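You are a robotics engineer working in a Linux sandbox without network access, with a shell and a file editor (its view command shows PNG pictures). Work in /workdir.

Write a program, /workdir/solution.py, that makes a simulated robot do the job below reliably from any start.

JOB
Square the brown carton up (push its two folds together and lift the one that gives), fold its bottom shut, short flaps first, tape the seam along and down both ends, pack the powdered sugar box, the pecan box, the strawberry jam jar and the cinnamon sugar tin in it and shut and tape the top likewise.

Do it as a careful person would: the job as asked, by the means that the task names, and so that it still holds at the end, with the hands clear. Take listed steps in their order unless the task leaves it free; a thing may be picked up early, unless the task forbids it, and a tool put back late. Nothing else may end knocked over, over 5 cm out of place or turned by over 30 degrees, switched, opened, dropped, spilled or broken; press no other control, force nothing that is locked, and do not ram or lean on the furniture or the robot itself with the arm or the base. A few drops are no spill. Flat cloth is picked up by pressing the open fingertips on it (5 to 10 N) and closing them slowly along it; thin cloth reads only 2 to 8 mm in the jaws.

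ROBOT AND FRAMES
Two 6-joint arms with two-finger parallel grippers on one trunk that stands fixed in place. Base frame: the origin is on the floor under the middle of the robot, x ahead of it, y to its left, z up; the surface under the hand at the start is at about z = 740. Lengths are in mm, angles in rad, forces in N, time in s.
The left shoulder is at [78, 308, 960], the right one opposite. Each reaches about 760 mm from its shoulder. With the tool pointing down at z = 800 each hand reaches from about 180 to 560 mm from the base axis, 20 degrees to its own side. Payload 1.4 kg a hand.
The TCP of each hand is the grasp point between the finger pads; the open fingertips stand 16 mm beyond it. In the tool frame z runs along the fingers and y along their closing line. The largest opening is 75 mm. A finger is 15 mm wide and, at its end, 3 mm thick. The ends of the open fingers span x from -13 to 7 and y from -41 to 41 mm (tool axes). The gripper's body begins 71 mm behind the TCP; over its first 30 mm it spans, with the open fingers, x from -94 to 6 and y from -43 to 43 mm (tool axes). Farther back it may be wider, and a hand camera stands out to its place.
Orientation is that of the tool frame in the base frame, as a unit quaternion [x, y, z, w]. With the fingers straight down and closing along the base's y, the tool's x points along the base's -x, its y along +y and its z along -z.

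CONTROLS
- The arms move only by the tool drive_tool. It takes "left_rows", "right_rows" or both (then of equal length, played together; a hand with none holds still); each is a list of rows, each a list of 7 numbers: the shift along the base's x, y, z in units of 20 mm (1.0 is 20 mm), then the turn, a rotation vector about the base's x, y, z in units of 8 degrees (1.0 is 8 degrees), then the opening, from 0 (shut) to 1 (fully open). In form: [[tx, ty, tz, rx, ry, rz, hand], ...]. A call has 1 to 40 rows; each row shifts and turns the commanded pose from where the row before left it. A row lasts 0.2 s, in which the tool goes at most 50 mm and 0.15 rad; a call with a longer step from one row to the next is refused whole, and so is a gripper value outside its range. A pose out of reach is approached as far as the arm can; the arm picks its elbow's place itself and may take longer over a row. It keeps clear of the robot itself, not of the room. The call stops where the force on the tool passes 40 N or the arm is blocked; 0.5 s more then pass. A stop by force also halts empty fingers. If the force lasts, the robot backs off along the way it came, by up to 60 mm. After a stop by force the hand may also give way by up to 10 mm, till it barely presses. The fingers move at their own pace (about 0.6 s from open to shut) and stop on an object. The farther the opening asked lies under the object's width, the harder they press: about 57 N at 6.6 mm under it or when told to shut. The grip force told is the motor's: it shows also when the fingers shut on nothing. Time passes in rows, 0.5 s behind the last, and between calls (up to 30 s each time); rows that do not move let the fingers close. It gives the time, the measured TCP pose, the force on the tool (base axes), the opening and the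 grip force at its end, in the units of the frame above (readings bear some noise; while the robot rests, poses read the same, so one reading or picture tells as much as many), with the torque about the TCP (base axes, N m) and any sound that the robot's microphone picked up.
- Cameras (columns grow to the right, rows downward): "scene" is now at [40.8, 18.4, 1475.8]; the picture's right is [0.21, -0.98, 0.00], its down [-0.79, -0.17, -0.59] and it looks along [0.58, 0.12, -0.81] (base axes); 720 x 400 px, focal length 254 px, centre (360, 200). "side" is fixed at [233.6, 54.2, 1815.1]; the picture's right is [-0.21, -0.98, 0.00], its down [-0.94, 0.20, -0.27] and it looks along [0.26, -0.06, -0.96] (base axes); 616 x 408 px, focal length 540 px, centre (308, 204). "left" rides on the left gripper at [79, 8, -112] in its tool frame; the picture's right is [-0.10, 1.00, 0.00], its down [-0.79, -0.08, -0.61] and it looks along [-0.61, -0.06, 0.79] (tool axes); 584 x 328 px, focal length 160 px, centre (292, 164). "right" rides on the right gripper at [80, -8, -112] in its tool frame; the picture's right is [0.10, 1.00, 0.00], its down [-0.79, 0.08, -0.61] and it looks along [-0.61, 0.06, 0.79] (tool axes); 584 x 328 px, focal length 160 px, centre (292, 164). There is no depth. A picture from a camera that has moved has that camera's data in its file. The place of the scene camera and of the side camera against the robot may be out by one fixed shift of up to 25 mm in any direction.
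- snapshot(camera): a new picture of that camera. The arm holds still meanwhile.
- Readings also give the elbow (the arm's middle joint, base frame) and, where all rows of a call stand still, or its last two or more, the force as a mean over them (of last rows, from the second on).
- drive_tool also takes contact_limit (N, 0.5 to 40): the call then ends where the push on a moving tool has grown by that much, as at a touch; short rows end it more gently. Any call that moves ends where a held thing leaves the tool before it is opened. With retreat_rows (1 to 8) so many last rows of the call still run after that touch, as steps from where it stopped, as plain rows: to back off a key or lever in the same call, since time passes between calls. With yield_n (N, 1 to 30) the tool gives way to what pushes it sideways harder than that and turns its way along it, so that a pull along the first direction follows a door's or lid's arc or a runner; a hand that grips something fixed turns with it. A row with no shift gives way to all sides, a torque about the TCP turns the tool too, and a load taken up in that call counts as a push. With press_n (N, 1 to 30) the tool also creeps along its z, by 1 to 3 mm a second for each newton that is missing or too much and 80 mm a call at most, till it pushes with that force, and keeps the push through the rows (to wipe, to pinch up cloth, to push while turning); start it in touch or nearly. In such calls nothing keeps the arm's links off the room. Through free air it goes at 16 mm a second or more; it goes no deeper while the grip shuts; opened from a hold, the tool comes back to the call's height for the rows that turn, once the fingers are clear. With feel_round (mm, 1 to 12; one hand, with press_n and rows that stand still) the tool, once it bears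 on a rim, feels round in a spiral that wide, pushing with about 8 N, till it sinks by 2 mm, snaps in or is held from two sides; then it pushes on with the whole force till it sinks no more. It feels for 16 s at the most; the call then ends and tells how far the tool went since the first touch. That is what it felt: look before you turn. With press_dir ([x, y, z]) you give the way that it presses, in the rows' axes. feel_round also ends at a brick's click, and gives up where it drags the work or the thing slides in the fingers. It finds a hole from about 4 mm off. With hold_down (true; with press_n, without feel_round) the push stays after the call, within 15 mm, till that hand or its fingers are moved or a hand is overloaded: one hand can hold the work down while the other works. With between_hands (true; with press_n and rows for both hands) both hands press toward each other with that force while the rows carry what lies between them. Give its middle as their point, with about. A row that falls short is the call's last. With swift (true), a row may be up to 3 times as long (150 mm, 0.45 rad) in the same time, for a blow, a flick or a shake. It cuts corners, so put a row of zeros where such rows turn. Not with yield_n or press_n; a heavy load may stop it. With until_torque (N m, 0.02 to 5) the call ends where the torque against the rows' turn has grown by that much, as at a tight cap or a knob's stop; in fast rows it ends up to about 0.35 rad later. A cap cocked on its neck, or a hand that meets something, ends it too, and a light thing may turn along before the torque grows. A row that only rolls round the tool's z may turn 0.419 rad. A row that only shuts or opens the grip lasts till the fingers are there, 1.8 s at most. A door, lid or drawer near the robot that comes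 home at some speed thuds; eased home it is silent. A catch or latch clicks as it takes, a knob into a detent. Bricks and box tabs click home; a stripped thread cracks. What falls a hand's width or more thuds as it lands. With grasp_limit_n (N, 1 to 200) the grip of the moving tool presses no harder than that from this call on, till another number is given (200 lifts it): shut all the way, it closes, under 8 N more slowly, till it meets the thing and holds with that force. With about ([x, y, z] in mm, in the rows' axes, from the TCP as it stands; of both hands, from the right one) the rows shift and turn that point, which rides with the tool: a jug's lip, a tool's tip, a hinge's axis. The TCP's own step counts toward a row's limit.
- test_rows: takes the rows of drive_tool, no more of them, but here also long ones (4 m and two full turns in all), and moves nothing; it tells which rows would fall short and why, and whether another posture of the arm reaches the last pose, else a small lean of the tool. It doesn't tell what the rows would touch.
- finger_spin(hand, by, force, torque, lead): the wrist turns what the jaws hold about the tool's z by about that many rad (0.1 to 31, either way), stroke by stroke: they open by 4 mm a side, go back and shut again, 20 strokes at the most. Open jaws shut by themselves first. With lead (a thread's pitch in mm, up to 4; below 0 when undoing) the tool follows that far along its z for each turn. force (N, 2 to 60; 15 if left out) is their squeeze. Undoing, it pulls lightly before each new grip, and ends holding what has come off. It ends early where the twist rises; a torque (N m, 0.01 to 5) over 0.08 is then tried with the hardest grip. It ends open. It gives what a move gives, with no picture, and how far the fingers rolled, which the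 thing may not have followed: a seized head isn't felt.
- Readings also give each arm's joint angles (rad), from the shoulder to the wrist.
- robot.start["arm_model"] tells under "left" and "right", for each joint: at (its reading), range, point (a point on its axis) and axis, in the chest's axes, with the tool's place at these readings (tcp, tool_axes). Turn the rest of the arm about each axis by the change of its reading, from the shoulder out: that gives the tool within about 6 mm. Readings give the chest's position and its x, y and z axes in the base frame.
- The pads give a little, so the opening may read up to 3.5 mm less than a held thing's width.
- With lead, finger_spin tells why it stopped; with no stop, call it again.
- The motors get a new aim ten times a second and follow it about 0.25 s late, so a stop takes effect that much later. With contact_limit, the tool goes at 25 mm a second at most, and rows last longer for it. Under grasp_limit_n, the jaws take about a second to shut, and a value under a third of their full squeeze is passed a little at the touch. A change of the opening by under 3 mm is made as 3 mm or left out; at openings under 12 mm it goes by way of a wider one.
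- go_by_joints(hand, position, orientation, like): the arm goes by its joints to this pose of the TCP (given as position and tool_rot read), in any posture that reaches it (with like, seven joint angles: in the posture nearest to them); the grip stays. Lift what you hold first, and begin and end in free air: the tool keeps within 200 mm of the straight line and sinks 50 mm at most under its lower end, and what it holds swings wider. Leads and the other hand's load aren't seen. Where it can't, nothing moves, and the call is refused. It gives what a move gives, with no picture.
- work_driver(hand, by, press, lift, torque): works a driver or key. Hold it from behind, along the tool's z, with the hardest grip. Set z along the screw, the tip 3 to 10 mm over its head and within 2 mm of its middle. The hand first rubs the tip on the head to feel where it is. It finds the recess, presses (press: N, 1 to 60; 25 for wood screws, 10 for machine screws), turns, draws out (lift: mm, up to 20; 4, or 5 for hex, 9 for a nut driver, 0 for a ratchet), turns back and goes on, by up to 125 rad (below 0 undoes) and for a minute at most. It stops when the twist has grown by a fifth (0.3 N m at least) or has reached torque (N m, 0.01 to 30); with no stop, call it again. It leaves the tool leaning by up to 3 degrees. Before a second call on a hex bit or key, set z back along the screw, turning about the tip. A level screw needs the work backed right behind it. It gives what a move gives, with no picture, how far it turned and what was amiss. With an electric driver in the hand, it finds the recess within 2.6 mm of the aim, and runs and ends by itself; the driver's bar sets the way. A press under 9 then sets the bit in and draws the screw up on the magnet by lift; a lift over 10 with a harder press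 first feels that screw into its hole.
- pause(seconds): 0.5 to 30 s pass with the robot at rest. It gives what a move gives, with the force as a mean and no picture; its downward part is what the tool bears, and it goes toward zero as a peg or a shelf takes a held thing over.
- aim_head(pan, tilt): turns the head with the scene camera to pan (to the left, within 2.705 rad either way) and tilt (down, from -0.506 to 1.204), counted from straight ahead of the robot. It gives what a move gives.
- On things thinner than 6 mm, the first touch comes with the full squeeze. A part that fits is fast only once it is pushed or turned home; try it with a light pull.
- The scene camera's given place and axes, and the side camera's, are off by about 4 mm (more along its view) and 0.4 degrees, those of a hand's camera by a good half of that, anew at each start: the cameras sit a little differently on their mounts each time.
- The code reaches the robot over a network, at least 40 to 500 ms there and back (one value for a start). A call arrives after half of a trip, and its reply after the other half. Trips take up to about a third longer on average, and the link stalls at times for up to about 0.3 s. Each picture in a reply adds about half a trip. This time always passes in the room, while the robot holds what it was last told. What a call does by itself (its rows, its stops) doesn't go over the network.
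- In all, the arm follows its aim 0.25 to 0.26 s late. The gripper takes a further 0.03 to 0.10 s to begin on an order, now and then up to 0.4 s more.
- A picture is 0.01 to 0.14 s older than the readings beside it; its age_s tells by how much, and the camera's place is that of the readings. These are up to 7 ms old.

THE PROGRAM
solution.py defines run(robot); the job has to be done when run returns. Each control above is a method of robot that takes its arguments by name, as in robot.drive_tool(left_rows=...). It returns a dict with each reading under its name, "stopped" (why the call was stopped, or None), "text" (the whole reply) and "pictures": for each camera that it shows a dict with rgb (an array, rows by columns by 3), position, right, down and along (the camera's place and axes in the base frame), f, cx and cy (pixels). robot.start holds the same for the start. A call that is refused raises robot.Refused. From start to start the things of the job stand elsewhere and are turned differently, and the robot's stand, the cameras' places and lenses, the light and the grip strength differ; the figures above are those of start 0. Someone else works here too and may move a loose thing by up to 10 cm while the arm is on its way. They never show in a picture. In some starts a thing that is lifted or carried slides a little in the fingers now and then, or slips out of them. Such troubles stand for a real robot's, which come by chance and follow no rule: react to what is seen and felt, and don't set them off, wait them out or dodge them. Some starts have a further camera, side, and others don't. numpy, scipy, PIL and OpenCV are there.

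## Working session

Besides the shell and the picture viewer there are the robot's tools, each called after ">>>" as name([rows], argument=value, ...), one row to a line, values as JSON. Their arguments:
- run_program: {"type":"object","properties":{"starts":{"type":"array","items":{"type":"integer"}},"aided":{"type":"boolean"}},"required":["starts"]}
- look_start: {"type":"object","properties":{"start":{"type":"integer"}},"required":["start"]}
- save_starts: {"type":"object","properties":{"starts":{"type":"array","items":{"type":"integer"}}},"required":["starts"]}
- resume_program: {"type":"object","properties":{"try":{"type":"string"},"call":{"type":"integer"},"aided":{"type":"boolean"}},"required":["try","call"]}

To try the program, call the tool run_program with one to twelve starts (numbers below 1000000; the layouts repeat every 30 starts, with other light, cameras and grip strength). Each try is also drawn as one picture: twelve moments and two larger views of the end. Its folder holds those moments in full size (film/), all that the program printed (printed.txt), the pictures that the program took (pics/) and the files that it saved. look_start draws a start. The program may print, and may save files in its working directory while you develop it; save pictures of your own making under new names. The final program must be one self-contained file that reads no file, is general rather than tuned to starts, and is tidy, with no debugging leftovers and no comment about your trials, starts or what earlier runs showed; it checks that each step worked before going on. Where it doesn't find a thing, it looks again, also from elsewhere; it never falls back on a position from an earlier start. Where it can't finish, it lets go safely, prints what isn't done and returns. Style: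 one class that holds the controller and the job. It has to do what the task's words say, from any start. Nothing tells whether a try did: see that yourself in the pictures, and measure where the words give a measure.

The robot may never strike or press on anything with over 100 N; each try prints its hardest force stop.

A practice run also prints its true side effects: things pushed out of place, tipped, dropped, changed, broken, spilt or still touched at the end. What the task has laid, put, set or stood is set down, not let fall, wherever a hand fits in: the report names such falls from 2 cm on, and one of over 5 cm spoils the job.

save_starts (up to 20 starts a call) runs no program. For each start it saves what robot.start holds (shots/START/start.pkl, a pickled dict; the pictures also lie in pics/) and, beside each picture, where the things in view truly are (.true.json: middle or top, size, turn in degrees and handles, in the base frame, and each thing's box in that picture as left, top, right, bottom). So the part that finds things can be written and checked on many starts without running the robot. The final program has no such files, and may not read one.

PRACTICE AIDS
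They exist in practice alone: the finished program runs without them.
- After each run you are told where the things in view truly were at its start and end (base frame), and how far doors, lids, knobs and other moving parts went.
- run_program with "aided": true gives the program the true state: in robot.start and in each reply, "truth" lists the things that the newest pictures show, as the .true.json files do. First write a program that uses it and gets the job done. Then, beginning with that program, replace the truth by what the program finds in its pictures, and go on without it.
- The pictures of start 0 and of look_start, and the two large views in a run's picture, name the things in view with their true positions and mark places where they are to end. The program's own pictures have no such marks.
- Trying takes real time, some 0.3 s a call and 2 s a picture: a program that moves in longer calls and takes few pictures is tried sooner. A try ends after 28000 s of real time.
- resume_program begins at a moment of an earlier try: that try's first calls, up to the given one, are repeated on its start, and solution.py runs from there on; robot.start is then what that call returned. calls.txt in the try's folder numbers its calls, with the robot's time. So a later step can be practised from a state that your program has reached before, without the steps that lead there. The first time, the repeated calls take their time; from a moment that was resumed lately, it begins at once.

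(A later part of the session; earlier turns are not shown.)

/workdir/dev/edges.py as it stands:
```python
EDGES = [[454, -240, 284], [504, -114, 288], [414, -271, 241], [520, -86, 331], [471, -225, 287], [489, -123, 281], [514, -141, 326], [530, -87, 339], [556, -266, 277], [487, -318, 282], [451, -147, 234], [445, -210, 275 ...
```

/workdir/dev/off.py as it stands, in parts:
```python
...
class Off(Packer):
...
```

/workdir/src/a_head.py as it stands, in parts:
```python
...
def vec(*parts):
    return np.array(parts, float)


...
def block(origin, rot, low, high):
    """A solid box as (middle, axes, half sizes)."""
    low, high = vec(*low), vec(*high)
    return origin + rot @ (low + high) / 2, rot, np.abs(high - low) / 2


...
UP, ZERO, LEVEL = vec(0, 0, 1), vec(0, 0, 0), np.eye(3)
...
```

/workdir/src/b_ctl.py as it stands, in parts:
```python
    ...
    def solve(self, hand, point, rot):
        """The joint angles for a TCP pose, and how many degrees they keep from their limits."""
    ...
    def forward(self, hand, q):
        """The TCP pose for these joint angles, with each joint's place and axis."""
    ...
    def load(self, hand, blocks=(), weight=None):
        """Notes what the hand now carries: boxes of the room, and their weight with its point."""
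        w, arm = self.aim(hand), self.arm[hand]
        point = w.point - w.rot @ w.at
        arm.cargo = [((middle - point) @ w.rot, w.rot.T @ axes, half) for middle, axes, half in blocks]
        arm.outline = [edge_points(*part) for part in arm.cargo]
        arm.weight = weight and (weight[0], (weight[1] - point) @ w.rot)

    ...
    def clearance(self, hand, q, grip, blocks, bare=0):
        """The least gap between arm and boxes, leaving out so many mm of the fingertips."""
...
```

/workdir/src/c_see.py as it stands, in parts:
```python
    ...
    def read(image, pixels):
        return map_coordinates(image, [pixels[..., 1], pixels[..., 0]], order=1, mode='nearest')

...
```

```bash
cd /workdir && cat > dev/t12.py <<'E'
exec(open('/workdir/dev/off.py').read())
P=Off(0)
for hand,poses,text in pickle.load(open('runs/091_start24/body.pkl','rb')):
    m=re.search(r"row (\d+): the arm would meet the robot's body",text); k=int(m[1])-1 if m else len(poses)-1
    p,R=poses[k]; q=P.solve(hand,p,R)[0]; pl=P.forward(hand,q)[2]
    if m and k>=6: print(hand[0],'HIT',k,'tcp',p,'j4',pl[3],'j5',pl[4],'cam',p+R@vec(85,0,-120),'q',q)
    elif not m and min(pl[3][0],pl[4][0])<175 and 'short' not in text: print(hand[0],'ok ','tcp',p,'j4',pl[3],'j5',pl[4],'q',q)
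E
python3 dev/t12.py | cut -c1-150 | sed 's/\.//g' | sort | awk 'NR%2==0' | head -40
```

```text
l HIT 11 tcp [ 400 -130  790] j4 [202 -47 814] j5 [ 229 -115  805] cam [317  -9 800] q [-68  71  98 -72  48  85]
l HIT 15 tcp [ 360 -130  860] j4 [202  55 881] j5 [239  -9 875] cam [374  16 870] q [-60  51 130 -85  -0  90]
l HIT 25 tcp [260 150 790] j4 [ 232  116 1030] j5 [232 116 956] cam [315 215 910] q [-47  13 138  29   0  83]
l HIT 27 tcp [ 240 -130  860] j4 [135  80 925] j5 [159  10 918] cam [177 -20 786] q [-71  37 144 -86  11  -1]
l HIT 28 tcp [ 230 -130  930] j4 [127  81 995] j5 [149  10 988] cam [167 -20 856] q [-73  18 145 -68  13  -1]
l HIT 29 tcp [200   0 790] j4 [ 234  -28 1030] j5 [234 -28 956] cam [135  55 910] q [-62  34 106  40  -0 -22]
l HIT 31 tcp [200   0 860] j4 [ 128  138 1048] j5 [ 150   86 1001] cam [127 127 872] q [-67  -6 153 -17   5  -5]
l HIT 31 tcp [200 150 790] j4 [ 234  122 1030] j5 [234 122 956] cam [135 205 910] q [-46  13 139  28  -0  -6]
l HIT 31 tcp [200 150 930] j4 [ 106  267 1121] j5 [ 150  236 1071] cam [127 277 942] q [-35 -55 157  31 -19  16]
l HIT 33 tcp [ 180    0 1000] j4 [  21   80 1048] j5 [   9   15 1015] cam [  97  121 1010] q [-100    5  143  -31   79   63]
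l HIT 33 tcp [180   0 930] j4 [ 21  80 978] j5 [  9  15 945] cam [ 97 121 940] q [-100   21  147  -51   79   63]
l HIT 34 tcp [ 170 -130 1000] j4 [   9  -47 1044] j5 [  -1 -115 1015] cam [  87   -9 1010] q [-98  29 111 -26  77  67]
l ok  tcp [ 100  150 1000] j4 [  72  116 1240] j5 [  72  116 1166] q [-86 -19 116  83   0  44]
l ok  tcp [ 140 -130  930] j4 [  86   10 1121] j5 [  90  -44 1071] q [-85   9 119   6  19 -17]
l ok  tcp [ 140 -130  930] j4 [ 86 109 951] j5 [ 96  36 945] q [-82  26 155 -86  -8  91]
l ok  tcp [ 140 -130 1000] j4 [  59   84 1066] j5 [  59   10 1058] q [-90  -0 143 -47  30  -3]
l ok  tcp [ 140 -130 1000] j4 [  86  109 1021] j5 [  96   36 1015] q [-82   5 152 -62  -8  91]
l ok  tcp [ 270    0 1000] j4 [ 169  212 1025] j5 [ 226  166 1015] q [-39  -8 163 -57 -51  96]
l ok  tcp [ 310  150 1000] j4 [ 156  294 1070] j5 [ 229  290 1058] q [ -3 -35 164 -29 -56   8]
l ok  tcp [ 400  150 1000] j4 [ 172  211 1021] j5 [ 229  165 1015] q [-39  -7 163 -61  18  88]
l ok  tcp [140   0 930] j4 [  83  140 1120] j5 [  90   86 1071] q [-82 -21 145   9  17 -15]
l ok  tcp [140 150 930] j4 [ 174  122 1170] j5 [ 174  122 1096] q [-57 -12 127  65  -0 -17]
l ok  tcp [300   0 930] j4 [167 192 995] j5 [219 140 988] q [-45   5 163 -73 -15   1]
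r HIT 18 tcp [210 130 860] j4 [ 166  154 1097] j5 [ 168  161 1024] cam [219  43 978] q [ 77  48  64  62  -8 -34]
r HIT 25 tcp [260   0 790] j4 [ 214   23 1027] j5 [218  31 954] cam [269 -87 908] q [ 65  32 110  31  -7 -46]
r HIT 28 tcp [230   0 790] j4 [ 189  -71 1020] j5 [207 -39 956] cam [ 163 -116  851] q [ 61  17 136  -3  -0   0]
r HIT 30 tcp [ 210 -150  860] j4 [ 163 -127 1097] j5 [ 168 -119 1024] cam [ 219 -237  978] q [ 59  -8 142  39  -6 -51]
r HIT 31 tcp [ 200 -150  860] j4 [ 151 -214 1091] j5 [ 177 -189 1026] cam [ 133 -266  921] q [ 43 -28 156  24   8 -14]
r HIT 31 tcp [200 130 860] j4 [ 167   56 1091] j5 [ 177   91 1026] cam [133  14 921] q [ 73  28 100  23  -7  12]
r ok  tcp [  60  130 1000] j4 [  39   59 1233] j5 [  37   91 1166] q [ 93  20  79  56 -16  30]
r ok  tcp [ 140    0 1000] j4 [ 110  -74 1231] j5 [ 117  -39 1166] q [ 78  -9 110  50  -9  15]
r ok  tcp [ 140 -150 1000] j4 [  96 -125 1237] j5 [  98 -119 1164] q [ 78 -20 117  78  -8 -32]
r ok  tcp [100 130 930] j4 [  76   57 1162] j5 [  77   91 1096] q [ 87  20  95  39 -13  24]
r ok  tcp [140   0 930] j4 [ 110  -74 1161] j5 [ 117  -39 1096] q [ 78  -7 125  33  -9  15]
```

```bash
cd /workdir && cat > dev/t12.py <<'E'
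exec(open('/workdir/dev/off.py').read())
P=Off(0); H=[];K=[]
for hand,poses,text in pickle.load(open('runs/091_start24/body.pkl','rb')):
    m=re.search(r"row (\d+): the arm would meet the robot's body",text)
    if m and int(m[1])>7: k=int(m[1])-1; H.append((hand,P.solve(hand,*poses[k])[0])); K.append((hand,P.solve(hand,*poses[k-2])[0]))
    elif 'short' not in text: K.append((hand,P.solve(hand,*poses[-1])[0]))
best=[]
for X,Z0,Z1 in product(range(140,231,10),range(880,951,15),range(935,976,10)):
    if Z1<=Z0: continue
    B=[block(ZERO,LEVEL,(-200,-450,Z0),(X,450,Z1)),block(ZERO,LEVEL,(-200,-60,600),(60,60,1400))]
    h=np.array([P.clearance(a,q,75,B) for a,q in H]); k=np.array([P.clearance(a,q,75,B) for a,q in K])
    best.append((np.minimum(np.abs(h),25).mean()+np.minimum(np.maximum(-k,0),25).mean(),X,Z0,Z1,np.sort(h),np.sort(k)[:12]))
for b in sorted(best,key=lambda b:b[0])[:3]: print(*b)
E
python3 dev/t12.py
```

```text
16.506059346408506 170 940 945 [-90. -90. -88. -81. -28. -27. -26. -13. -11.  -9.  -8.  -2.  -2.  -2.  -2.  -1.  -1.  -0.  -0.  -0.  -0.   1.   1.   1.   1.   2.   3.   3.   3.   7.   7.   7.  10.  10.  15.  15.  39.] [-84. -84. -75. -75. -73. -66. -64. -60. -44. -43. -42. -40.]
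16.526397551826165 180 940 945 [-90. -90. -88. -81. -31. -30. -27. -20. -19.  -9.  -8.  -2.  -2.  -2.  -2.  -1.  -1.  -0.  -0.  -0.  -0.   1.   1.   1.   1.   2.   3.   3.   3.   4.   4.   4.   5.   5.   7.   7.  39.] [-84. -84. -75. -75. -73. -66. -64. -60. -44. -43. -42. -40.]
16.55312788398202 190 940 945 [-90. -90. -88. -81. -31. -30. -27. -25. -24.  -9.  -8.  -2.  -2.  -2.  -2.  -1.  -1.  -1.  -1.  -1.  -1.  -0.  -0.  -0.  -0.   1.   1.   1.   1.   1.   3.   3.   3.   4.   4.   4.  39.] [-84. -84. -75. -75. -73. -66. -64. -60. -44. -43. -42. -40.]
```

```bash
cd /workdir && cat tools/lg.sh; tools/lg.sh 090 26 143 186 175 | grep -v settle | sed 's/ bB=.*//' ; echo; tools/lg.sh 090 21 236 252 175| sed 's/ bB=.*//'; echo;  tools/lg.sh 090 21 157 172 175| sed 's/ bB=.*//'
```

```text
#!/bin/bash
# lg.sh run start from to : log lines of calls from..to without travels
awk -v a=${3:-0} -v b=${4:-99999} '/^#/{n=substr($1,2)+0} n>=a&&n<=b' /workdir/runs/$1_start$2/log.txt | grep -v "travel:[a-z_]* |[^>]*$" | cut -c1-${5:-190}
#143 fold_longs:15 r(81,14,192) e[4 -7 7] F[-1  3 -22] w42 | c 433,-251,127 yaw -55 th 88
#144 fold_longs:17 l(-58,1,209) e[3 1 2] F[-2 0 1] w30 | c 433,-251,127 yaw -55 th 88
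#147 fold_longs:19 l(-52,1,197) e[8 1 13] F[-1 0 -1] w30 | c 433,-251,126 yaw -55 th 88
#148 fold_longs:20 l(-61,-0,185) e[-1 0 0] F[0 0 -8] w30 r(79,20,198) e[2 -1 14] F[0 2 -2] w42 | c 434,-251,126 yaw -55 th 88
#149 fold_longs:21 r(128,-0,250) e[3 0 11] F[1 2 -2] w42 | c 434,-251,126 yaw -55 th 88
== 6 tape the bottom (call 150)
   gun [ 532. -561.  740.] 27.0
#156 take_gun:4 r(324,-152,41) e[4 -1 12] F[2 1 -3] w75 | c 434,-250,126 yaw -55 th 88
#157 take_gun:5 r(326,-151,42) e[6 0 13] F[1 1 -2] w22 | c 434,-250,126 yaw -55 th 88
#158 take_gun:10 r(310,-150,174) e[4 4 15] F[2 1 -2] w22 R[362  34 -23] | c 434,-250,126 yaw -55 th 88
#161 roll:3 r(85,3,227) e[0 3 12] F[0 3 -5] w22 R[87  5 42] | c 434,-250,126 yaw -55 th 88
#167 roll:3 r(86,-6,192) e[1 -6 -4] F[0 1 -4] w22 R[84 -4  9] | c 434,-250,126 yaw -55 th 88
#170 roll:3 r(90,-4,194) e[-6 -4 -2] F[1 0 -4] w22 R[87 -2 10] | c 434,-250,126 yaw -55 th 88
#173 roll:3 r(69,-5,195) e[11 -5 0] F[-1 3 -8] w22 R[72 -9 10] | c 434,-250,126 yaw -55 th 88
#176 roll:3 r(30,-6,194) e[10 -6 -1] F[-1 4 -8] w22 R[31 -6 10] | c 434,-250,126 yaw -55 th 88
#177 roll:3 r(22,1,240) e[2 1 11] F[0 4 -5] w22 R[21  0 56] | c 434,-250,126 yaw -55 th 88
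tack 1
#178 let_go:4 l(-99,-3,226) e[0 2 2] F[-1 0 1] w30 R[24  1 56] | c 434,-250,126 yaw -55 th 88

#240 roll:3 l(-113,2,154) e[-2 2 -3] F[4 0 -3] w0 r(125,4,139) e[3 4 1] F[0 0 -1] w22 R[125   5 -45] | c 437,-220,126 yaw -62 th 88
#243 roll:3 l(-106,2,154) e[-2 2 -3] F[5 0 -3] w0 r(117,4,139) e[2 4 1] F[0 0 -1] w22 R[118   2 -46] | c 437,-220,126 yaw -62 th 88
#244 roll:3 l(-103,1,158) e[1 1 2] F[8 0 -3] w0 r(104,2,139) e[-11  2  0] F[-5 -1 0] w22 R[113  -3 -46] | c 435,-217,126 yaw -60 th 88
#247 roll:3 r(113,3,160) e[-2 3 2] F[-6 1 -3] w22 R[113  -2 -27] | c 439,-216,128 yaw -60 th 88 up [-2, -100, 0]
#250 roll:3 r(112,2,176) e[-3 2 4] F[-5 1 -2] w22 R[110  -1  -7] | c 442,-217,136 yaw -59 th 88 up [-11, -99, 0]
#251 roll:3 l(-110,1,153) e[-6 1 -4] F[5 0 -4] w0 r(112,4,210) e[7 4 1] F[0 0 0] w22 R[109   1  24] | c 440,-213,126 yaw -59 th 88
#252 let_go:4 l(-154,1,163) e[1 0 0] F[1 0 -1] w0 R[110   0  23] | c 440,-213,126 yaw -59 th 88
end 2

#161 roll:3 l(-114,1,154) e[-3 1 -2] F[3 0 -2] w0 r(126,2,139) e[4 2 1] F[0 1 -2] w22 R[126   0 -48] | c 421,-218,126 yaw -67 th 88
#164 roll:3 l(-107,1,155) e[-3 1 -2] F[2 0 -2] w0 r(119,2,139) e[4 2 1] F[0 1 -1] w22 R[119   3 -45] | c 421,-218,126 yaw -67 th 88
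#165 roll:3 l(-103,-1,160) e[1 -1 3] F[6 0 -1] w0 r(105,0,139) e[-10  0  1] F[-5 0 -1] w22 R[114  -3 -45] | c 421,-214,126 yaw -66 th 88
#168 roll:3 r(114,0,158) e[-1 0 1] F[-6 2 -3] w22 R[115  -2 -28] | c 422,-214,127 yaw -66 th 88
#171 roll:3 r(114,0,173) e[-1 0 0] F[-6 1 -2] w22 R[111  -1 -10] | c 425,-216,135 yaw -66 th 88 up [9, -100, 0]
#172 roll:3 l(-107,-1,155) e[-3 -1 -2] F[2 0 -1] w0 r(108,0,210) e[3 0 0] F[0 2 -2] w22 R[102  -2  25] | c 423,-212,126 yaw -66 th 88
```

```bash
cd /workdir && ls && wc -l src/*.py dev/aid.py
```

```text
dev
pics
runs
shots
solution.py
src
src_090
start0
tools
view
   214 src/a_head.py
   347 src/b_ctl.py
   223 src/c_see.py
   116 src/c_things.py
   281 src/d_open.py
   112 src/e_flaps.py
   116 src/f_tape.py
    89 src/g_flip.py
   136 src/h_pack.py
    54 src/z_main.py
   137 dev/aid.py
  1825 total
```

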